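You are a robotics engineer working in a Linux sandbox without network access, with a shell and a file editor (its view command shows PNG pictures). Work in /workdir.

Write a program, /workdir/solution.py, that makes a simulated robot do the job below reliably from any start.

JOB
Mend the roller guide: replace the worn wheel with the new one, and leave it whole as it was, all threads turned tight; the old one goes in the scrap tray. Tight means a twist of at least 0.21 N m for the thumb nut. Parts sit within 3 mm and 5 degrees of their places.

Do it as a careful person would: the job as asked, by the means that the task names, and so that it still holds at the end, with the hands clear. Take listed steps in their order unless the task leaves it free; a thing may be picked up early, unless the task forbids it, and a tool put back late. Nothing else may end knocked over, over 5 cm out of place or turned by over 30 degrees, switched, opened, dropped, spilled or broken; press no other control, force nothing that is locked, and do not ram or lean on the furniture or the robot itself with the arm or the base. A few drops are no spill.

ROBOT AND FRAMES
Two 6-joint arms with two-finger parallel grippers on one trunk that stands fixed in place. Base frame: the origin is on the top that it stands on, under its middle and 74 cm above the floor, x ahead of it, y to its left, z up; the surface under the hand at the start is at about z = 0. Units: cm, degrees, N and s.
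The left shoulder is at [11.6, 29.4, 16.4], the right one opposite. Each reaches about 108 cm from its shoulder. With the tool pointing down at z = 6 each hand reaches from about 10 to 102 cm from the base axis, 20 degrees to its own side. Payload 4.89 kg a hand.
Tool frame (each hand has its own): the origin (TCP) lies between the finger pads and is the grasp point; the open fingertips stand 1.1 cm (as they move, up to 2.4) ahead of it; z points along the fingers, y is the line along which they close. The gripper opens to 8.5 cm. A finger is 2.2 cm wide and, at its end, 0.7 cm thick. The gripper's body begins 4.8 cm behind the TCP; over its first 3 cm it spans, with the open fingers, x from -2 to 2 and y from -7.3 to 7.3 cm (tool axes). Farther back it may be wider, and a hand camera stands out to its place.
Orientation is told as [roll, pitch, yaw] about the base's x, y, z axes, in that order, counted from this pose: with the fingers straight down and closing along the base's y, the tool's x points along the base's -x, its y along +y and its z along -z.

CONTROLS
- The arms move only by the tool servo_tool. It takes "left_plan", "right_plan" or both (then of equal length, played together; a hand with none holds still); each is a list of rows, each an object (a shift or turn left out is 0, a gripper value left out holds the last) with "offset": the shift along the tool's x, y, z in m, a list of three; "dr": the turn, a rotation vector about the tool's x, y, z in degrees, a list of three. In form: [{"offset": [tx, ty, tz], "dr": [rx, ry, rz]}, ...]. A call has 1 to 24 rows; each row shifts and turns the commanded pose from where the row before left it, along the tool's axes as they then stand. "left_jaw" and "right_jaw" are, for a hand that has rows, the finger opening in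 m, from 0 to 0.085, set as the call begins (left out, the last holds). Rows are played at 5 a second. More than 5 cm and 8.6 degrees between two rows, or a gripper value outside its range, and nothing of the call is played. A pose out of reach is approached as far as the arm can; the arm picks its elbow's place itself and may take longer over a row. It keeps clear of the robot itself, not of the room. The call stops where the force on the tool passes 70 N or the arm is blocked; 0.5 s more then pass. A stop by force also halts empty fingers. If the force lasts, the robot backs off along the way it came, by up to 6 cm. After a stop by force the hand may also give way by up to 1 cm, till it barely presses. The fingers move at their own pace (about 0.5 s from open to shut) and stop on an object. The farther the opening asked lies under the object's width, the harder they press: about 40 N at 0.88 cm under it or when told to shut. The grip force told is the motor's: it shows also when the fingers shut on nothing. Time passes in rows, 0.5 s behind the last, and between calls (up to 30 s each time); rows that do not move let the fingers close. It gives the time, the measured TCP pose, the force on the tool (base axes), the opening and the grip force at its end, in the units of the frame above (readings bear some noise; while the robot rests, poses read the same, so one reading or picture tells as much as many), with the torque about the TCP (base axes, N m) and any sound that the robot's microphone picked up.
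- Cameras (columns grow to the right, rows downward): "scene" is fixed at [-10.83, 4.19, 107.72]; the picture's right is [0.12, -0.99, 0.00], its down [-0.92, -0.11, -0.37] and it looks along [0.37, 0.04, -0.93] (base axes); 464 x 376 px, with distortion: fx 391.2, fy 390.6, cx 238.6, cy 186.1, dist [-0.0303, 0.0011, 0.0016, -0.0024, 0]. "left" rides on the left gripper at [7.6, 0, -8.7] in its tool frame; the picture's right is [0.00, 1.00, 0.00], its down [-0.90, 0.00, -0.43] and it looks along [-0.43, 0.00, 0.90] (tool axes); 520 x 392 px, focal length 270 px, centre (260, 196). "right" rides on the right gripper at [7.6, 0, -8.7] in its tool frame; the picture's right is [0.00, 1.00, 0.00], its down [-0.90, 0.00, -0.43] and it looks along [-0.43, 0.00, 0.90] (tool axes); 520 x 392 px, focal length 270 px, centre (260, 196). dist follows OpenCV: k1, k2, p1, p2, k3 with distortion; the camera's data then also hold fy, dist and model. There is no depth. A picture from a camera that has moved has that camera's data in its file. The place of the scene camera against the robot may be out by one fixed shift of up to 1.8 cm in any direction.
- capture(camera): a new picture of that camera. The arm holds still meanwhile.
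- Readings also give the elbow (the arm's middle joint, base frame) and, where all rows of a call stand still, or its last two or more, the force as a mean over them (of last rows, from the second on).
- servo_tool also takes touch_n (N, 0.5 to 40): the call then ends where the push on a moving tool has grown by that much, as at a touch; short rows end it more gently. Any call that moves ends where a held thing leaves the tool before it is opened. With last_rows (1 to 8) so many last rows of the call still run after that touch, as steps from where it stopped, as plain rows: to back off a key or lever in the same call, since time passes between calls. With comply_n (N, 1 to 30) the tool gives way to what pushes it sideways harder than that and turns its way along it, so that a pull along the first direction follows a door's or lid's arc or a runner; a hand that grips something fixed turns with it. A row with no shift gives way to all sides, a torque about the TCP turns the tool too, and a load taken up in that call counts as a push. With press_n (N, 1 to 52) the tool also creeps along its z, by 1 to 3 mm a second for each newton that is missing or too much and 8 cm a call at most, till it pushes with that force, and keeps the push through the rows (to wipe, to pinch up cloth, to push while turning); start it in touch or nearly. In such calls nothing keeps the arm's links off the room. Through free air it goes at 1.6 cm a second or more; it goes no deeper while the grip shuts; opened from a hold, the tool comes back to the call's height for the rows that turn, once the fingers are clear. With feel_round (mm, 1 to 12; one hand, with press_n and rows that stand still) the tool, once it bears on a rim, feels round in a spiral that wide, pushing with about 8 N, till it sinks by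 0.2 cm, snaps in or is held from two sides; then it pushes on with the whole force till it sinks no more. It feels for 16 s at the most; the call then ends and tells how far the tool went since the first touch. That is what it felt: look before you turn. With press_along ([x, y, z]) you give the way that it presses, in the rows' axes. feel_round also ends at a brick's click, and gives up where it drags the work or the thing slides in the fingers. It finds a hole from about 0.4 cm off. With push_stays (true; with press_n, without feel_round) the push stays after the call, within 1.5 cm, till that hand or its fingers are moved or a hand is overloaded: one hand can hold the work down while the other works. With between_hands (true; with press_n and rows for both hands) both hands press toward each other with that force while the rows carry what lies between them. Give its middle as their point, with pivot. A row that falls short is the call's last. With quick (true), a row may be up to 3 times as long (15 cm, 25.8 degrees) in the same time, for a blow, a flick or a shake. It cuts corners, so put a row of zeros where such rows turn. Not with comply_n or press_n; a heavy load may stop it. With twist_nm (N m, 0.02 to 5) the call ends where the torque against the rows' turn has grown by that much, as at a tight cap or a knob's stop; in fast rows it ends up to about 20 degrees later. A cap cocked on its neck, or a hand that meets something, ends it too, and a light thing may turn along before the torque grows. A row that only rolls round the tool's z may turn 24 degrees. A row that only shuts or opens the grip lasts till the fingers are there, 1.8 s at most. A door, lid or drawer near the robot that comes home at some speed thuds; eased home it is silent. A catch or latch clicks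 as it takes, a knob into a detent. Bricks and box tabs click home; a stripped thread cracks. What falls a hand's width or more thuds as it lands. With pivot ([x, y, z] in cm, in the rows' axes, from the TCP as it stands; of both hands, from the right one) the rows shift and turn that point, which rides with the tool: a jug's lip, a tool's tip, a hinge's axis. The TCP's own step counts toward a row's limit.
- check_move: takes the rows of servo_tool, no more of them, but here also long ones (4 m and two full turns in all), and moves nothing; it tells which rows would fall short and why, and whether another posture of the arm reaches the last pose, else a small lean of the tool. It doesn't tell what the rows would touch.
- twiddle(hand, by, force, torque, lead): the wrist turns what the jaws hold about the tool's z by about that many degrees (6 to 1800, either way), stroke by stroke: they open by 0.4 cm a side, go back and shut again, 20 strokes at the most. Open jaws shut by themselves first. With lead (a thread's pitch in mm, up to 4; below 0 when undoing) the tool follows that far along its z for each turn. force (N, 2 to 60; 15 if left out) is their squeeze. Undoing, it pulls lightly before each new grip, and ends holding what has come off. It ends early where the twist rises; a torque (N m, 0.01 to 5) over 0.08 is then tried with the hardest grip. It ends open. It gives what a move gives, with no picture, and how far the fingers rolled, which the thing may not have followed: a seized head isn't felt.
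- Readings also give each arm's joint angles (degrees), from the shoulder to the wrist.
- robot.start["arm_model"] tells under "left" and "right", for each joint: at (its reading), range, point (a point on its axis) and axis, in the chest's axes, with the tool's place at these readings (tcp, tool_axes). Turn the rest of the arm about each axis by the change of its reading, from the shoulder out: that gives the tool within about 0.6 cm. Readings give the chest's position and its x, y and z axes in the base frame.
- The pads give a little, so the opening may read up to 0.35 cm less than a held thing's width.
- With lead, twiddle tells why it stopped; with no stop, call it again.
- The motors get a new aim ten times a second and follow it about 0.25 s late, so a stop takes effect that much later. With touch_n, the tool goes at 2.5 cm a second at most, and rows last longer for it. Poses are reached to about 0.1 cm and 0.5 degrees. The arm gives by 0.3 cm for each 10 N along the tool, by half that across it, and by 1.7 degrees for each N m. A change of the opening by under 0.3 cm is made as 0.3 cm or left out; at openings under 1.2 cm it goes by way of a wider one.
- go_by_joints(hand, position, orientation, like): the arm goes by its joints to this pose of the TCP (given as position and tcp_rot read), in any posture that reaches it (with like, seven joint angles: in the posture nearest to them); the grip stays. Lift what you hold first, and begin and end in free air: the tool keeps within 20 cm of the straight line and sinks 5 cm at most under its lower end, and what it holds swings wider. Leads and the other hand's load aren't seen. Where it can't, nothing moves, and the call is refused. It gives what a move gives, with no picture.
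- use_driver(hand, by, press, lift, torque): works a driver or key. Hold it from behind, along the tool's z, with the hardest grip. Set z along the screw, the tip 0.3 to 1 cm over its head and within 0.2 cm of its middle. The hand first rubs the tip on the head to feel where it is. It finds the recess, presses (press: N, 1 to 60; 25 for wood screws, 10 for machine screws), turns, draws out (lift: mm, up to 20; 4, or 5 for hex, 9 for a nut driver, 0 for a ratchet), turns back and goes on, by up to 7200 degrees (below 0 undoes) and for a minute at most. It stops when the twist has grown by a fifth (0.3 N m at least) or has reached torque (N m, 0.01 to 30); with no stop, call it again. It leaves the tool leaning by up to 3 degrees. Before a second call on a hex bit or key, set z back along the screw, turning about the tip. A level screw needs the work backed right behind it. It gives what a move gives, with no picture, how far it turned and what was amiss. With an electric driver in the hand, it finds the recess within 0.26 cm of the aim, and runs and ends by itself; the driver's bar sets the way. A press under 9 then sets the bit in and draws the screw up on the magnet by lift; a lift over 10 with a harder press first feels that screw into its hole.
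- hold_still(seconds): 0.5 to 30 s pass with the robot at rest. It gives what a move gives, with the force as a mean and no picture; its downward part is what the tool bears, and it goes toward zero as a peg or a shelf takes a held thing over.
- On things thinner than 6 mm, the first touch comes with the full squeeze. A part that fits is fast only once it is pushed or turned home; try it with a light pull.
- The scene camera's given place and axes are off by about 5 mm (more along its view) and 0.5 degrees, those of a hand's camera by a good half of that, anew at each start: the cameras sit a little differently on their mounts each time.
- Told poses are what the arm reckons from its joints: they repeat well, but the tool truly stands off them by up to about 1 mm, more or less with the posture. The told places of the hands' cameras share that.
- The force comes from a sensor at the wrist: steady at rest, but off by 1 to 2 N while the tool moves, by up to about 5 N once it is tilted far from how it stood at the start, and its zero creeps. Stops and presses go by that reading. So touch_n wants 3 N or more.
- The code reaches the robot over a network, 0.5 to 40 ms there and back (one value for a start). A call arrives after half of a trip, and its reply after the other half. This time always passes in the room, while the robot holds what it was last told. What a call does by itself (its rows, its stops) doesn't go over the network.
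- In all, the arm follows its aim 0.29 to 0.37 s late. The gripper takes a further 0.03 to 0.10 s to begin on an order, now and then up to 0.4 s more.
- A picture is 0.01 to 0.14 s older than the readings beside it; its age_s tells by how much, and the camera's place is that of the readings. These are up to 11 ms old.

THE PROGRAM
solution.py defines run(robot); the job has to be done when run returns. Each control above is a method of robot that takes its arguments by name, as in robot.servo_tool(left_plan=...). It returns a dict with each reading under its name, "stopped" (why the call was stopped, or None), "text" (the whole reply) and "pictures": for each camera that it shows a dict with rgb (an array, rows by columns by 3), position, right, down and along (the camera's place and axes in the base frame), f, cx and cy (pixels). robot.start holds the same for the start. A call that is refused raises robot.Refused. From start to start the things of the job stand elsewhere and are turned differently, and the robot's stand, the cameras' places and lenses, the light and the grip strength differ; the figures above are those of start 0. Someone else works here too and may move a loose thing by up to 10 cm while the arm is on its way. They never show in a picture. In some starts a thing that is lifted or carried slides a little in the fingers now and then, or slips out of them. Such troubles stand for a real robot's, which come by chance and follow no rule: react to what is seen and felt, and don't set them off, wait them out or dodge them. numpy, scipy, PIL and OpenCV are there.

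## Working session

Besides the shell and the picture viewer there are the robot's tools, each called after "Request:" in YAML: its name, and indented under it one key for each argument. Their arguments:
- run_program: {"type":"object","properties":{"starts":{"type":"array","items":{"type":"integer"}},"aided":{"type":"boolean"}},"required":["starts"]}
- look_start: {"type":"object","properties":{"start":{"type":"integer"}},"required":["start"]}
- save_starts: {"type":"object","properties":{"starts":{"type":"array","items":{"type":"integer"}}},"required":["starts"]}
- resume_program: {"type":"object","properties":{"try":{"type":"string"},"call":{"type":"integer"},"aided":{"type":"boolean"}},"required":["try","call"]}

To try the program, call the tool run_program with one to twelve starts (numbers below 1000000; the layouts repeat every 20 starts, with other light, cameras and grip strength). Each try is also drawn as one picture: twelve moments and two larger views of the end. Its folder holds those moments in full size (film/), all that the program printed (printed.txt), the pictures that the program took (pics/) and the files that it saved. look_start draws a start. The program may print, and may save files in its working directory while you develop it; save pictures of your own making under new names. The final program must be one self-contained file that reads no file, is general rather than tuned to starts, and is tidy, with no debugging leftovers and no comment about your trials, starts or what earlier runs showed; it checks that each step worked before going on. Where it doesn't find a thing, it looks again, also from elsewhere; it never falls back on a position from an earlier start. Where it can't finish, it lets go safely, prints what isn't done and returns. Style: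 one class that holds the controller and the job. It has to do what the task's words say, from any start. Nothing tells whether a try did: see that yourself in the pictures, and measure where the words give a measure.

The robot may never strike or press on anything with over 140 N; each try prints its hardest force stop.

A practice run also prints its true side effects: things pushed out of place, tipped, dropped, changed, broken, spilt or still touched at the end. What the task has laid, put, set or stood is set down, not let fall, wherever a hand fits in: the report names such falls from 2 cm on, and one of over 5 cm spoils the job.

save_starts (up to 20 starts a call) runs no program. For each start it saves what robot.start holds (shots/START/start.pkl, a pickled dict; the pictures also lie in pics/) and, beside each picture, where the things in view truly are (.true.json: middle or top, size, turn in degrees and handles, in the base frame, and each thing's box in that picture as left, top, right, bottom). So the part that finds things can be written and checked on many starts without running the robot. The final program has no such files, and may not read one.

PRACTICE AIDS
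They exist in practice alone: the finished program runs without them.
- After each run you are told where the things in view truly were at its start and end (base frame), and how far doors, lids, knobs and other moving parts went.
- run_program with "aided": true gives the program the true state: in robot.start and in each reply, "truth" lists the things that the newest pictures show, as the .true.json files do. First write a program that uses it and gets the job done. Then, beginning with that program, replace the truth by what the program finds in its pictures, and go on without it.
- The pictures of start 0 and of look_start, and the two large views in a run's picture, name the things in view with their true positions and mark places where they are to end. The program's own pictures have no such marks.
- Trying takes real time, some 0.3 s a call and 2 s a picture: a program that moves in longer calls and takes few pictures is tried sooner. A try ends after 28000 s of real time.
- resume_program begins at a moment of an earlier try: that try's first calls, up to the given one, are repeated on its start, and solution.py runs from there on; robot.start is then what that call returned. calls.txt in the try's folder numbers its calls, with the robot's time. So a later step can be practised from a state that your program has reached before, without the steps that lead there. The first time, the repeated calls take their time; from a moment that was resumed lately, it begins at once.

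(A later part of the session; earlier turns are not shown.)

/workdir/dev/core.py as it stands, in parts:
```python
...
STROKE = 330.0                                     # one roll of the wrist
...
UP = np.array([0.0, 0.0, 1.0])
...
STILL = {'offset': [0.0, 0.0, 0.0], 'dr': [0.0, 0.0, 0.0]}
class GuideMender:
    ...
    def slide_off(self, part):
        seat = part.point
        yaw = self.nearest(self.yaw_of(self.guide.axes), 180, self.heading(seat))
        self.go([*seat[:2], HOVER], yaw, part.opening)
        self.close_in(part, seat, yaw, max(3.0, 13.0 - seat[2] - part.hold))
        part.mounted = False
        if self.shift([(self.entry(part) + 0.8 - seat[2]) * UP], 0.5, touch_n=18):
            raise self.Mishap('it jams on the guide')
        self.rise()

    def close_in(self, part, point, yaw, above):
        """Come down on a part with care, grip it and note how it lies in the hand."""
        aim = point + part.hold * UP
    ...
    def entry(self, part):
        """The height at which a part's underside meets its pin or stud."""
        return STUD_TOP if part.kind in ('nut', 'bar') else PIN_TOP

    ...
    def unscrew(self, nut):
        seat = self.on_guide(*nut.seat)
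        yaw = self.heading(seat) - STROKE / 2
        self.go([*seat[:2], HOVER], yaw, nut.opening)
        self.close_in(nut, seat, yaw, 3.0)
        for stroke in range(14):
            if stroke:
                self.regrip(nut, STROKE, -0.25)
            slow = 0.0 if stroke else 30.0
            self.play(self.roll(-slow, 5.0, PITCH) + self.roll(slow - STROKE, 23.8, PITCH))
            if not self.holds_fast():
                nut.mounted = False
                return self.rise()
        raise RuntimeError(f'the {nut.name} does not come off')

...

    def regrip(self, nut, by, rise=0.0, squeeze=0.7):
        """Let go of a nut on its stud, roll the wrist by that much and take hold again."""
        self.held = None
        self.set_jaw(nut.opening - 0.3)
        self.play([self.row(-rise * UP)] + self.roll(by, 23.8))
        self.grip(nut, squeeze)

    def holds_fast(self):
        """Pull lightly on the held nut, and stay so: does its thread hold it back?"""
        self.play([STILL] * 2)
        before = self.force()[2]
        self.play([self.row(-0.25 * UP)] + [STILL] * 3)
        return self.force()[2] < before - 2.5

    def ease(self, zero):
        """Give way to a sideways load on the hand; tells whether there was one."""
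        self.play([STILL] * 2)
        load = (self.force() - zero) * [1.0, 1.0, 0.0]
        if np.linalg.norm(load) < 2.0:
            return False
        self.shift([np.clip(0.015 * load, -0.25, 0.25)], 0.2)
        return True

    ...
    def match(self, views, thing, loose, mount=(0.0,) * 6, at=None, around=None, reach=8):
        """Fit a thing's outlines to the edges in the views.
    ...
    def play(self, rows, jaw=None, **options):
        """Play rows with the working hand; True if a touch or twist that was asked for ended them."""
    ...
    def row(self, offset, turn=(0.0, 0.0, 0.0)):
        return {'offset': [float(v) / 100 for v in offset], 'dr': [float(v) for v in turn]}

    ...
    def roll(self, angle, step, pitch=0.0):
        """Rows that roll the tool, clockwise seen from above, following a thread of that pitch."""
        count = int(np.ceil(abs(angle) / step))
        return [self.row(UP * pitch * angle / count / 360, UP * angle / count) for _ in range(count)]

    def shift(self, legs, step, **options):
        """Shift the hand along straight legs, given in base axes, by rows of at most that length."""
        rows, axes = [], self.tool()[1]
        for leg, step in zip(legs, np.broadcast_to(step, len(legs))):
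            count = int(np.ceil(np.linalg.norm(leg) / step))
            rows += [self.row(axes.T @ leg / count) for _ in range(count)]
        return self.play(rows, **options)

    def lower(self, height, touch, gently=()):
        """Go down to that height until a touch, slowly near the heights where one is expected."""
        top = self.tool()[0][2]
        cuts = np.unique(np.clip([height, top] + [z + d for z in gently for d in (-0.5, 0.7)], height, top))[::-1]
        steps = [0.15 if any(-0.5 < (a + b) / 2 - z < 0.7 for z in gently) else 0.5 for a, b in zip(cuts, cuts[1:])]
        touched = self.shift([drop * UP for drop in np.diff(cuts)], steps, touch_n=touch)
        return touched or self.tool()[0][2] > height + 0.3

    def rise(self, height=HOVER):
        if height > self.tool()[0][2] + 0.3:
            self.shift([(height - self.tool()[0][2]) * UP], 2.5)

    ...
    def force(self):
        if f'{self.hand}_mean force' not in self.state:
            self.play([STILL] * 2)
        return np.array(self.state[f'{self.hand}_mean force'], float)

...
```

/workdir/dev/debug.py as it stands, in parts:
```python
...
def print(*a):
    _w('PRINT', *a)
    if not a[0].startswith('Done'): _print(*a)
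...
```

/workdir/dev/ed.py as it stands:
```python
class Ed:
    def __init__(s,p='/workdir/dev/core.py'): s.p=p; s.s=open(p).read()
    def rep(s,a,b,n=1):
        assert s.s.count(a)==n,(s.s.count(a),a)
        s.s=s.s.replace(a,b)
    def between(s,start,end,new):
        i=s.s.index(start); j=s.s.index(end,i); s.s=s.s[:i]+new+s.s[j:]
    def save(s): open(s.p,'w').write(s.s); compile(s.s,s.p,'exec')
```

```bash
cd /workdir/dev; python - <<'EOF'
from ed import *
e=Ed()
e.between("    def holds_fast(self):","    def ease(self, zero):",'''    def holds_fast(self):
        """Pull on the held nut in small steps: does its thread hold it back?"""
        self.play([STILL] * 2)
        before = self.force()[2]
        for pulled in (0.25, 0.5, 0.75):
            self.play([self.row(-0.25 * UP)] + [STILL] * 3)
            if self.force()[2] < before - 3.5:
                self.play([self.row(pulled * UP)])
                return True
        return False

''')
e.rep("self.regrip(nut, STROKE, -0.25)","self.regrip(nut, STROKE)")
e.rep("def regrip(self, nut, by, rise=0.0, squeeze=0.7):","def regrip(self, nut, by, squeeze=0.7):")
e.rep("self.play([self.row(-rise * UP)] + self.roll(by, 23.8))","self.play([STILL] + self.roll(by, 23.8))")
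e.rep("""        part.mounted = False
        if self.shift([(self.entry(part) + 0.8 - seat[2]) * UP], 0.5, touch_n=18):
            raise self.Mishap('it jams on the guide')
        self.rise()
""","""        if self.shift([(self.entry(part) + 0.8 - seat[2]) * UP], 0.5, touch_n=18):
            self.lower(seat[2] + part.hold, touch=25)
            raise self.Mishap('it jams on the guide')
        part.mounted = False
        self.rise()
""")
e.save()
EOF
cd ..; grep -h "PRINT With\|PRINT While\|PRINT Stopped" runs/0{1[2-9],2[0-9]}*/log.txt | sed -E 's/PRINT (With the [a-z 12]+|Stopped|While [a-z ]+): //; s/\(.*//; s/Not done.*//' | sort | uniq -c | sort -rn; grep -l "jams" runs/*/log.txt runs/*/printed.txt
cat > dev/audit.py <<'EOF'
import re,glob,sys,numpy as np
from collections import defaultdict
D=defaultdict(list)
num=lambda s:np.array([float(x) for x in s.replace(',',' ').split()])
for f in sorted(glob.glob('/workdir/runs/*/log.txt')):
    r=f.split('/')[-2]
    if r[:3]<sys.argv[1] or r[:3]>'029': continue
    L=open(f).read().split('\n'); ctx=''; last=None; part=''
    for i,l in enumerate(L):
        if l and l[0].isalpha() and not l.startswith(('PRINT','DROP')): ctx=l.split()[0]; part=' '.join(re.findall(r'[a-z]+',l.split('[')[0])[1:]) if ctx in('close_in',) else part
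        m=re.match(r'   > match (.*?) \[(.*?)\] \[(.*?)\] ([\d.]+)',l)
        if m: last=m
        if '> sits_right' in l and 'match' in L[i-1]:
            k=last.group(1).rstrip(' 12'); D['sits score '+k].append((float(last.group(4)),r,'True' in l))
            if k=='tie bar': D['sits tilt'].append((-np.abs(num(last.group(3))[:2]).max(),r,'True' in l))
            z={'thumb nut':9.4,'tie bar':8.2,'upper wheel':5.9,'new wheel':1.9}[k]; D['sits -|dz| '+k].append((-abs(num(last.group(2))[2]-z),r,'True' in l))
        if m and ctx=='calibrate' and l.count('[')==3: D['calib'].append((float(m.group(4)),r,True))
        s=re.match(r'   > sight (.*?) True',l)
        if s:
            j=i-1; sc=[]
            while '> match' in L[j]: sc.append(float(re.match(r'   > match (.*?) \[(.*?)\] \[(.*?)\] ([\d.]+)',L[j]).group(4))); j-=1
            if sc: D['sight '+s.group(1).rstrip(' 12')].append((max(sc),r,True))
        t=re.match(r'   > tread_shades \[(.*?)\]',l)
        if t:
            v=np.sort(num(t.group(1)))
            if ctx=='calibrate': D['-worn'].append((-v[0],r,True)); D['good'].append((v[1],r,True))
            else: D['good end'].append((v[0],r,True))
for k in sorted(D):
    v=sorted(D[k]); print(k,len(v),'median',round(v[len(v)//2][0],2),'lowest',[(round(float(a),2),b[:3]+b[9:])+(() if c else ('F',)) for a,b,c in v[:4]])
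EOF
python dev/audit.py 018
```

```text
    309 it slipped out of the fingers.
    190 the fingers did not get it.
     23 the fingers met something.
     17 the hand does not get to its place.
     15 it has slid in the fingers.
      9 it is no longer where it was.
      7 too many mishaps with the spacer. 
      4 too many mishaps with the tie bar. 
      3 the thumb nut 2 cannot be stood upright. 
      3 it is caught on something.
      3 it does not sit in its place.
      2 too many mishaps with the upper wheel. 
      2 it found no seat.
      1 too many mishaps with the worn wheel. 
      1 too many mishaps with the thumb nut 2. 
      1 too many mishaps with the thumb nut 1. 
      1 too many mishaps with the new wheel. 
      1 there is no free place for the new wheel. 
      1 the tie bar cannot be stood upright. 
      1 the arm stopped 
      1 it does not go on.
runs/034_start219/printed.txt
-worn 64 median -0.25 lowest [(-0.31, '02065'), (-0.31, '023137'), (-0.31, '025137'), (-0.3, '02184')]
calib 64 median 0.49 lowest [(0.48, '02069'), (0.48, '022114'), (0.48, '023125'), (0.48, '028196')]
good 64 median 0.98 lowest [(0.86, '02065'), (0.88, '029165'), (0.9, '026165'), (0.91, '022105')]
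good end 36 median 0.94 lowest [(0.87, '022109'), (0.87, '022114'), (0.9, '023129'), (0.91, '02060')]
sight new wheel 169 median 0.98 lowest [(0.53, '022114'), (0.58, '02060'), (0.82, '029182'), (0.83, '026156')]
sight roller guide 1628 median 0.65 lowest [(0.32, '026153'), (0.42, '02184'), (0.42, '028182'), (0.43, '022118')]
sight scrap tray 158 median 0.54 lowest [(0.34, '02180'), (0.34, '02180'), (0.34, '028177'), (0.35, '02197')]
sight spacer 104 median 0.9 lowest [(0.48, '029192'), (0.52, '022109'), (0.56, '02184'), (0.56, '022107')]
sight thumb nut 174 median 0.94 lowest [(0.56, '025130'), (0.77, '023129'), (0.81, '02060'), (0.81, '02060')]
sight tie bar 206 median 0.97 lowest [(0.46, '02071'), (0.46, '028177'), (0.68, '022115'), (0.75, '02184')]
sight upper wheel 101 median 1.0 lowest [(0.54, '02069'), (0.54, '029152'), (0.55, '028196'), (0.79, '023129')]
sight worn wheel 25 median 0.94 lowest [(0.67, '028174'), (0.71, '028187'), (0.75, '022107'), (0.79, '028187')]
sits -|dz| new wheel 46 median -0.03 lowest [(-0.14, '025137'), (-0.13, '022118'), (-0.12, '022112'), (-0.1, '02194')]
sits -|dz| thumb nut 145 median -0.03 lowest [(-0.09, '028177'), (-0.09, '028196'), (-0.08, '02069'), (-0.08, '02184')]
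sits -|dz| tie bar 92 median -0.01 lowest [(-0.06, '02191'), (-0.05, '028177'), (-0.05, '02184'), (-0.04, '02185')]
sits -|dz| upper wheel 40 median -0.07 lowest [(-0.21, '028177'), (-0.18, '022114'), (-0.18, '022110'), (-0.17, '022105')]
sits score new wheel 46 median 0.92 lowest [(0.85, '028177'), (0.85, '028179'), (0.85, '029192'), (0.88, '022109')]
sits score thumb nut 145 median 0.98 lowest [(0.77, '022109'), (0.9, '02194'), (0.9, '022105'), (0.92, '02185')]
sits score tie bar 92 median 0.95 lowest [(0.75, '02185'), (0.75, '02186'), (0.76, '02071'), (0.76, '02183')]
sits score upper wheel 40 median 0.84 lowest [(0.82, '02186'), (0.82, '02188'), (0.82, '022114'), (0.83, '02071')]
sits tilt 92 median -0.07 lowest [(-0.25, '027172'), (-0.24, '02188'), (-0.21, '022114'), (-0.2, '02071')]
```

```bash
cd /workdir; grep -c "does not get to its place\|the arm stopped" runs/0{1[8-9],2[0-9]}*/log.txt | grep -v ":0"; cat > dev/audit2.py <<'EOF'
import re,glob,sys,numpy as np
from collections import defaultdict
D=defaultdict(list)
num=lambda s:np.array([float(x) for x in s.replace(',',' ').split()])
pat=re.compile(r'  # (\d+) [\d.]+ [rl] (\d+) (\{.*\})? ?\[([-\d., ]+)\] \[[-\d., ]+\] F \[([-\d., ]+)\] T \[([-\d., ]+)\] w ([\d.]+) ([\d.]+) (STOP)?')
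for f in sorted(glob.glob('/workdir/runs/*/log.txt')):
    r=f.split('/')[-2]
    if r[:3]<sys.argv[1] or r[:3]>'029': continue
    L=open(f).read().split('\n'); ctx=''; part=''; prev=None; r=r[:3]+r[9:]; tw=[]
    for i,l in enumerate(L):
        if l and l[0].isalpha() and not l.startswith(('PRINT','DROP')):
            if ctx=='tighten' and tw: D['tighten steps'].append((len(tw),r)); D['tighten last'].append((tw[-1]-max(tw[0],0),r)); D['tighten zero'].append((tw[0],r))
            ctx=l.split()[0]; tw=[]
            if ctx in('set_aside','scrap','fit'): part=l.split(' ',1)[1].strip().rstrip(' 12')
        if '> twist' in l: tw.append(float(l.split()[-1]))
        m=pat.match(l)
        if not m: continue
        o=m.group(3) or ''; p=num(m.group(4)); w=float(m.group(7)); g=float(m.group(8)); F=num(m.group(5)); T=num(m.group(6))
        if 'jaw' in o and g>5 and ctx in('close_in','start_thread','tighten'): D['width '+part].append((w,r))
        if ctx=='slide_on' or ctx=='present':
            if 'jaw' in o and prev and prev[2]>5 and g<5 and prev[0][2]<14: D['seat z '+part].append((prev[0][2],r))
        if 'twist_nm' in o and m.group(9): D['twist stop'].append((T[2],r))
        if ctx=='set_down' and 'jaw' in o and prev and prev[2]>5: D['down z '+part].append((prev[0][2],r))
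        if g>5: D['held width '+part].append((w,r))
        D['force'].append((np.linalg.norm(F),r))
        prev=(p,w,g)
for k in sorted(D):
    v=sorted(D[k]); a=np.array([x[0] for x in v]); print(k,len(v),np.percentile(a,[0,1,5,50,95,99,100]).round(2),v[0][1],v[-1][1])
EOF
python dev/audit2.py 020
```

```text
runs/020_start69/log.txt:2
down z new wheel 6 [3.19 3.2  3.22 3.42 3.68 3.7  3.71] 023129 02060
down z spacer 47 [2.2  2.22 2.27 2.9  3.   3.01 3.01] 022101 028196
down z thumb nut 220 [2.36 2.42 2.53 3.18 3.39 3.75 4.06] 022109 02074
down z tie bar 44 [2.36 2.36 2.37 2.58 2.93 2.97 2.98] 023130 02180
down z upper wheel 49 [2.08 2.1  2.83 2.93 3.76 3.93 4.01] 023122 029152
down z worn wheel 53 [2.39 2.44 2.87 3.31 3.41 3.44 3.45] 028182 02071
force 43003 [ 0.    0.17  0.3   0.87  3.75  8.33 21.95] 02062 026152
held width new wheel 658 [5.14 5.14 5.14 5.19 5.22 5.22 5.22] 02194 025130
held width spacer 982 [1.79 2.11 2.12 2.2  2.21 2.75 2.81] 02069 029152
held width thumb nut 8132 [2.31 3.07 3.07 3.12 3.14 3.18 3.32] 022107 02060
held width tie bar 1156 [2.75 2.75 2.79 2.8  2.82 2.82 2.94] 026160 027172
held width upper wheel 968 [5.   5.14 5.14 5.2  5.22 5.31 5.36] 023130 02069
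held width worn wheel 477 [5.15 5.15 5.17 5.2  5.22 5.22 5.22] 023122 025130
seat z new wheel 48 [ 4.72  4.72  4.73  4.8   5.35 13.17 13.38] 028179 02060
seat z spacer 44 [ 6.85  6.88  6.95  7.03  7.11 12.42 13.28] 023135 025130
seat z thumb nut 9 [ 7.05  7.05  7.05  8.33 12.14 12.49 12.58] 028174 023135
seat z tie bar 67 [10.6  10.69 10.78 10.87 12.93 13.46 13.93] 026165 022107
seat z upper wheel 41 [ 8.73  8.73  8.73  8.8   8.9  10.91 12.16] 02197 02069
tighten last 73 [0.33 0.33 0.34 0.39 0.53 0.58 0.63] 025130 023120
tighten steps 73 [ 5.   5.   6.   8.  12.4 16.  16. ] 02189 028174
tighten zero 73 [-0.09 -0.08 -0.06  0.    0.09  0.1   0.1 ] 022107 028179
twist stop 73 [-0.31 -0.29 -0.24 -0.18 -0.14 -0.12 -0.12] 022112 028179
width new wheel 70 [5.14 5.14 5.14 5.19 5.22 5.22 5.22] 02194 025130
width spacer 110 [2.11 2.11 2.12 2.2  2.21 2.21 2.21] 02189 028187
width thumb nut 1514 [3.04 3.07 3.07 3.12 3.14 3.15 3.17] 028182 028174
width tie bar 174 [2.75 2.78 2.79 2.8  2.82 2.82 2.94] 026169 027172
width upper wheel 114 [5.14 5.14 5.15 5.2  5.22 5.22 5.31] 023120 023122
width worn wheel 63 [5.15 5.16 5.17 5.2  5.22 5.22 5.22] 028187 025130grep: runs/01[8-9]*/log.txt: No such file or directory
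```

```bash
cd /workdir; cp dev/core.py dev/core_v12.py; cat dev/core.py dev/debug.py > solution.py
```

```text
(no output)
```

Request:
run_program:
  starts: [219,211]
  aided: true

```text
start 219: the program ran to its end; ended at 852 s after 510 calls; force stops 0; side effects: none; picture: runs/036_start219/film.png
truly, at the start (base frame, cm): wheel middle [26.5, 7.4, 3.0], turned -90.0 degrees; wheel middle [26.5, 7.4, 7.0], turned -90.0 degrees; wheel middle [28.5, 33.6, 1.1], turned -45.0 degrees; wheel middle [26.5, 0.0, 7.0], turned -90.0 degrees; wheel middle [26.5, -7.4, 3.0], turned -90.0 degrees; wheel middle [26.5, -7.4, 7.0], turned -90.0 degrees; tie bar middle [26.5, 0.0, 8.8], turned -90.0 degrees; thumb nut middle [26.5, 13.2, 10.6], turned -90.0 degrees; thumb nut middle [26.5, -13.2, 10.6], turned -90.0 degrees; worn wheel middle [26.5, 0.0, 3.0], turned -90.0 degrees; scrap top [25.1, -34.4, 0.4], turned -90.0 degrees; leaflet middle [56.6, 1.4, 13.3], turned -86.0 degrees; guide base middle [26.5, 0.0, 5.1], turned -90.0 degrees
truly, at the end (base frame, cm): wheel middle [26.3, 7.1, 3.0], turned -90.0 degrees; wheel middle [26.3, 7.1, 7.0], turned -90.0 degrees; wheel middle [26.3, -0.2, 3.0], turned -45.0 degrees; wheel middle [26.3, -0.2, 7.0], turned -96.0 degrees; wheel middle [26.3, -7.6, 3.0], turned -90.0 degrees; wheel middle [26.3, -7.6, 7.0], turned -90.0 degrees; tie bar middle [26.3, -0.3, 8.8], turned -90.0 degrees; thumb nut middle [26.4, 12.9, 10.6], turned 20.0 degrees; thumb nut middle [26.2, -13.5, 10.6], turned -33.0 degrees; worn wheel middle [24.7, -34.8, 1.5], turned -30.0 degrees; scrap top [25.1, -34.4, 0.4], turned -90.0 degrees; guide base middle [26.3, -0.3, 5.1], turned -90.0 degrees; leaflet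 middle [56.6, 1.4, 13.3], turned -86.0 degrees
The guide is mended.

start 211: the program ran to its end; ended at 818 s after 520 calls; force stops 0; side effects: none; picture: runs/036_start211/film.png
truly, at the start (base frame, cm): wheel middle [31.5, 12.4, 3.0], turned -90.0 degrees; black spacer middle [31.5, 12.4, 5.0], turned -90.0 degrees; wheel middle [31.5, 12.4, 7.0], turned -90.0 degrees; wheel middle [34.4, 31.1, 1.1], turned 79.0 degrees; black spacer middle [31.5, 5.0, 5.0], turned -90.0 degrees; wheel middle [31.5, 5.0, 7.0], turned -90.0 degrees; wheel middle [31.5, -2.4, 3.0], turned -90.0 degrees; black spacer middle [31.5, -2.4, 5.0], turned -90.0 degrees; wheel middle [31.5, -2.4, 7.0], turned -90.0 degrees; tie bar middle [31.5, 5.0, 8.8], turned -90.0 degrees; thumb nut middle [31.5, 18.2, 10.6], turned -90.0 degrees; thumb nut middle [31.5, -8.2, 10.6], turned -90.0 degrees; worn wheel middle [31.5, 5.0, 3.0], turned -90.0 degrees; leaflet middle [62.1, 9.9, 13.3], turned -102.0 degrees; guide base middle [31.5, 5.0, 5.1], turned -90.0 degrees; scrap tray middle [32.0, -20.8, 1.8], turned -97.0 degrees
truly, at the end (base frame, cm): wheel middle [31.4, 12.4, 3.0], turned -90.0 degrees; wheel middle [31.5, 12.4, 7.0], turned -90.0 degrees; wheel middle [31.5, 5.0, 3.0], turned 124.0 degrees; wheel middle [31.5, 5.0, 7.0], turned 60.0 degrees; wheel middle [31.4, -2.4, 3.0], turned -90.0 degrees; wheel middle [31.4, -2.4, 7.0], turned -90.0 degrees; tie bar middle [31.4, 4.9, 8.8], turned -90.0 degrees; thumb nut middle [31.5, 18.2, 10.6], turned 32.0 degrees; thumb nut middle [31.4, -8.2, 10.6], turned 24.0 degrees; worn wheel middle [32.2, -20.3, 1.5], turned -170.0 degrees; scrap top [32.0, -20.8, 0.4], turned -97.0 degrees; guide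 base middle [31.4, 5.0, 5.1], turned -90.0 degrees; scrap tray middle [32.0, -20.8, 1.8], turned -97.0 degrees; leaflet middle [62.1, 9.9, 13.3], turned -102.0 degrees
The guide is mended.
```

```bash
cd /workdir; cp dev/core.py solution.py; grep -n "^screw_on" runs/036_start219/log.txt; awk '/^screw_on/{n++} n==2' runs/036_start219/log.txt | grep -vE "capture|match|TRUE" | cut -c1-175 | tail -62 | head -52; echo; grep -E "> twist" runs/036_start211/log.txt | awk '{printf "%s ", $3}'; echo; grep -B5 "holds_fast" runs/036_start219/log.txt | sed -n '43,66p' | cut -c1-150
```

```text
623:screw_on 
730:screw_on 
  # 470 775.4 r 14 {'twist_nm': 0.15} [26.22, -13.31, 12.79] [-0.2, 0.2, -132.9] F [-5.9, 8.9, 2.5] T [0.11, -0.01, 0.02] w 3.12 27.6  
  # 471 777.3 r 1 {'right_jaw': 0.043} [26.2, -13.31, 12.79] [-0.1, 0.3, -133.1] F [0.11, -0.4, 0.25] T [0.07, 0.05, 0.02] w 4.28 0.1  
  # 472 781.0 r 15  [26.32, -13.54, 12.78] [-0.2, -0.2, -163.3] F [0.3, -0.1, 0.2] T [0.03, 0.07, 0.0] w 4.28 0.0  
  # 473 782.1 r 1 {'right_jaw': np.float64(0.024000000000000004)} [26.28, -13.4, 12.84] [-0.4, -0.2, -163.2] F [-0.9, 3.95, 1.06] T [0.22, 0.08, -0.03] w 3.12 28.3  
  # 474 786.4 r 14 {'twist_nm': 0.15} [26.23, -13.33, 12.72] [-0.2, 0.2, -133.0] F [-2.3, 9.3, 1.6] T [0.17, -0.03, 0.02] w 3.12 27.9  
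  # 475 787.9 r 1 {'right_jaw': 0.043} [26.23, -13.33, 12.72] [-0.2, 0.2, -133.1] F [-0.04, 0.03, 0.16] T [0.02, -0.01, 0.02] w 4.37 0.1  
  # 476 791.5 r 15  [26.33, -13.56, 12.59] [0.0, -0.1, -163.4] F [-0.1, -0.1, 0.1] T [0.0, 0.03, 0.02] w 4.37 0.0  
  # 477 792.6 r 1 {'right_jaw': np.float64(0.024000000000000004)} [26.31, -13.41, 12.62] [-0.3, -0.1, -163.3] F [-0.54, 4.95, 0.2] T [-0.04, 0.11, 0.01] w 3.08 25.1  
  # 478 796.1 r 14 {'twist_nm': 0.15} [26.26, -13.32, 12.51] [-0.1, 0.3, -133.4] F [-2.8, 10.7, 0.0] T [0.27, -0.05, 0.0] w 3.08 24.6  
  # 479 797.6 r 1 {'right_jaw': 0.043} [26.26, -13.32, 12.5] [0.0, 0.3, -133.6] F [-0.16, 0.17, 0.07] T [0.01, -0.01, -0.01] w 4.37 0.1  
  # 480 801.3 r 15  [26.33, -13.55, 12.48] [0.1, -0.2, -163.1] F [-0.3, -0.2, 0.0] T [0.05, -0.02, 0.01] w 4.37 0.1  
  # 481 802.4 r 1 {'right_jaw': np.float64(0.024000000000000004)} [26.31, -13.42, 12.51] [-0.2, -0.2, -163.0] F [-0.79, 4.49, 0.48] T [0.17, 0.05, -0.01] w 3.12 27.4  
  # 482 805.8 r 14 {'twist_nm': 0.15} [26.25, -13.35, 12.41] [-0.1, 0.3, -133.1] F [-3.0, 10.6, 1.8] T [-0.09, -0.02, 0.02] w 3.12 28.0  
  # 483 807.3 r 1 {'right_jaw': 0.043} [26.24, -13.34, 12.41] [0.0, 0.2, -133.2] F [0.09, 0.11, 0.23] T [-0.01, 0.05, 0.01] w 4.37 0.1  
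  # 484 811.0 r 15  [26.35, -13.57, 12.31] [0.0, 0.0, -163.3] F [-0.1, 0.0, 0.0] T [0.0, 0.03, 0.02] w 4.37 0.0  
  # 485 812.1 r 1 {'right_jaw': np.float64(0.024000000000000004)} [26.29, -13.45, 12.31] [-0.3, 0.0, -163.2] F [-0.71, 3.07, 0.51] T [0.24, 0.11, -0.01] w 3.12 27.9  
  # 486 817.6 r 24 {'twist_nm': 0.15} [26.24, -13.36, 12.23] [0.0, 0.4, -133.1] F [-2.3, 6.3, 0.0] T [0.23, -0.06, 0.02] w 3.12 27.8  
  # 487 819.1 r 1 {'right_jaw': 0.043} [26.23, -13.36, 12.23] [0.1, 0.4, -133.3] F [0.07, -0.09, 0.05] T [0.03, 0.05, 0.01] w 4.37 0.1  
  # 488 822.7 r 15  [26.31, -13.55, 12.36] [0.0, -0.2, -163.2] F [0.5, 0.0, -0.1] T [-0.01, 0.09, 0.03] w 4.37 0.1  
  # 489 823.8 r 1 {'right_jaw': np.float64(0.024000000000000004)} [26.31, -13.44, 12.4] [-0.2, -0.1, -163.1] F [-0.13, 2.67, 1.28] T [-0.06, 0.09, -0.02] w 3.08 24.9  
  # 490 828.3 r 24 {'twist_nm': 0.15} [26.08, -13.39, 12.33] [-0.2, 0.4, -54.3] F [-2.6, -3.3, 2.4] T [0.15, -0.13, -0.18] w 3.08 25.1 STOP ['stopped in row 20 (right hand): t
tighten thumb nut 1 
  # 491 829.4 r 1 {'right_jaw': 0.043} [26.08, -13.38, 12.33] [-0.2, 0.4, -53.3] F [-0.06, -0.67, 0.29] T [0.04, 0.06, -0.01] w 4.37 0.0  
  # 492 831.7 r 8  [26.09, -13.37, 12.31] [0.6, -0.2, 93.5] F [0.2, -0.3, 0.2] T [0.08, 0.04, 0.01] w 4.37 0.1  
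  # 493 832.8 r 1 {'right_jaw': np.float64(0.021)} [26.12, -13.4, 12.34] [0.4, -0.2, 93.5] F [1.85, -0.37, 1.08] T [0.05, -0.2, 0.05] w 3.12 32.7  
   > twist 0.05
  # 494 833.8 r 2  [26.12, -13.4, 12.34] [0.4, -0.2, 91.2] F [3.7, -1.1, 0.2] T [0.11, 0.37, 0.2] w 3.12 31.8  
   > twist 0.2
  # 495 834.9 r 2  [26.13, -13.4, 12.34] [0.4, -0.2, 88.9] F [-1.2, -1.3, 2.1] T [0.05, -0.16, 0.24] w 3.12 32.3  
   > twist 0.24
  # 496 836.0 r 2  [26.13, -13.4, 12.34] [0.4, -0.2, 86.7] F [1.7, -1.3, 1.9] T [0.06, 0.18, 0.22] w 3.12 32.4  
   > twist 0.22
  # 497 837.1 r 2  [26.13, -13.4, 12.34] [0.4, -0.3, 83.9] F [4.5, -0.5, 0.4] T [0.09, 0.15, 0.27] w 3.12 32.1  
   > twist 0.27
  # 498 838.1 r 2  [26.13, -13.4, 12.33] [0.4, -0.3, 81.7] F [5.3, -0.5, 0.5] T [0.11, 0.14, 0.33] w 3.12 32.3  
   > twist 0.33
  # 499 839.2 r 2  [26.14, -13.4, 12.33] [0.4, -0.3, 79.2] F [4.3, -0.6, 0.1] T [-0.03, -0.11, 0.38] w 3.12 32.3  
   > twist 0.38
  # 500 840.3 r 2  [26.14, -13.4, 12.33] [0.4, -0.3, 76.8] F [4.5, 0.2, 0.5] T [0.07, -0.11, 0.4] w 3.12 32.2  
   > twist 0.4
  # 501 841.8 r 1 {'right_jaw': 0.046} [26.15, -13.4, 12.33] [0.4, -0.3, 76.7] F [0.41, -0.33, -0.02] T [0.04, 0.07, -0.01] w 4.63 0.0  
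  # 502 842.9 r 2  [26.08, -13.39, 16.52] [0.4, -0.4, 76.2] F [-0.1, -0.5, 0.1] T [0.08, 0.0, -0.01] w 4.63 0.1  
locate_guide 
  # 503 845.6 r 10  [26.38, -0.31, 20.96] [-0.5, 0.3, 0.0] F [0.4, -0.5, 0.0] T [0.07, 0.07, 0.0] w 4.63 0.1  
  # 504 846.5 r 1  [26.4, -0.3, 20.97] [-0.4, 0.3, 0.0] F [0.39, -0.67, 0.06] T [0.1, 0.05, -0.01] w 4.63 0.1  
   > sight roller guide True [26.19 -0.47  0.  ] 89.68
   > sits_right True
PRINT Done: fit the thumb nut 1.
final_check 
locate_guide {'aside': 5.0}
  # 506 847.6 r 2  [21.2, -0.42, 20.95] [0.2, -0.3, -0.5] F [0.3, -0.3, -0.1] T [0.06, 0.07, 0.02] w 4.63 0.0  
  # 507 848.5 r 1  [21.22, -0.42, 20.95] [0.2, -0.2, -0.5] F [0.45, -0.35, 0.1] T [0.09, 0.11, 0.02] w 4.63 0.0  

-0.04 0.09 0.15 0.17 0.25 0.35 0.38 -0.08 0.15 0.2 0.27 0.33 0.31 0.48 0.51 
  # 89 158.7 r 14  [26.3, -13.35, 13.37] [-0.6, -0.3, -162.9] F [-2.4, 2.4, 0.1] T [0.07, 0.16, 0.02] w 3.12 28.4  
  # 90 159.8 r 2  [26.3, -13.35, 13.37] [-0.6, -0.3, -162.8] F [-2.54, 2.66, 0.05] T [0.06, 0.18, 0.01] w 3.12 28.1  
  # 91 161.3 r 4  [26.29, -13.41, 13.7] [-0.4, -0.1, -163.1] F [0.04, -0.07, -0.43] T [0.07, 0.03, 0.0] w 3.12 28.3  
  # 92 162.7 r 4  [26.31, -13.39, 13.94] [-0.4, -0.1, -163.1] F [0.3, -0.37, -0.38] T [0.05, 0.05, 0.01] w 3.12 28.0  
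  # 93 164.2 r 4  [26.3, -13.41, 14.13] [-0.4, -0.1, -163.1] F [0.28, -0.32, -0.39] T [0.04, 0.07, 0.0] w 3.12 28.0  
   > holds_fast False
--
   > ease False
  # 113 198.9 r 19  [26.26, 13.02, 12.58] [0.0, -0.2, -138.5] F [-1.0, 2.7, 0.5] T [-0.14, 0.11, -0.01] w 3.12 28.0  
  # 114 200.0 r 2  [26.26, 13.02, 12.58] [0.0, -0.1, -138.3] F [-1.02, 2.57, 0.48] T [-0.14, 0.09, 0.01] w 3.12 27.9  
  # 115 201.4 r 4  [26.26, 13.02, 12.58] [0.0, -0.1, -138.3] F [-1.01, 2.39, -4.99] T [-0.07, 0.05, -0.01] w 3.12 28.0  
  # 116 202.3 r 1  [26.26, 13.02, 12.58] [0.0, -0.1, -138.3] F [-2.5, 0.6, 0.5] T [-0.1, 0.04, 0.04] w 3.12 27.9  
   > holds_fast True
--
  # 119 208.2 r 1 {'right_jaw': np.float64(0.024000000000000004)} [26.34, 13.01, 12.62] [-0.2, 0.0, -108.5] F [0.4, 0.2, 0.19] T [0.0, 0.07, -0.01] w 
  # 120 211.8 r 14  [26.29, 13.05, 12.72] [0.0, -0.2, -138.3] F [-2.3, 3.2, 0.1] T [-0.01, 0.06, 0.02] w 3.08 28.1  
  # 121 212.9 r 2  [26.29, 13.05, 12.72] [-0.1, -0.2, -138.1] F [-2.32, 3.22, 0.2] T [0.02, 0.02, 0.01] w 3.08 27.7  
  # 122 214.4 r 4  [26.29, 13.05, 12.72] [-0.1, -0.3, -138.1] F [-1.43, 5.01, -5.55] T [0.09, 0.02, 0.02] w 3.08 28.1  
  # 123 215.3 r 1  [26.29, 13.05, 12.72] [-0.1, -0.3, -138.1] F [-2.5, 3.0, 0.2] T [0.04, 0.04, 0.02] w 3.08 28.4  
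   > holds_fast True
--
  # 127 225.0 r 14  [26.26, 13.02, 12.83] [-0.1, -0.4, -138.6] F [-4.7, 1.8, -0.5] T [-0.16, 0.2, 0.0] w 3.12 27.4  
  # 128 226.1 r 2  [26.26, 13.02, 12.83] [-0.1, -0.3, -138.5] F [-4.73, 1.92, -0.51] T [-0.16, 0.17, 0.0] w 3.12 27.9  
  # 129 227.6 r 4  [26.26, 13.02, 12.83] [-0.1, -0.3, -138.5] F [-2.15, 1.7, -3.48] T [-0.09, 0.14, -0.01] w 3.12 27.9  
```

```bash
cd /workdir; cp dev/core.py solution.py; awk 'length>120' solution.py; md5sum solution.py dev/core_v12.py
```

```text
e9cf871a8d7eb76fbe89a969a2e4ba04  solution.py
e9cf871a8d7eb76fbe89a969a2e4ba04  dev/core_v12.py
```

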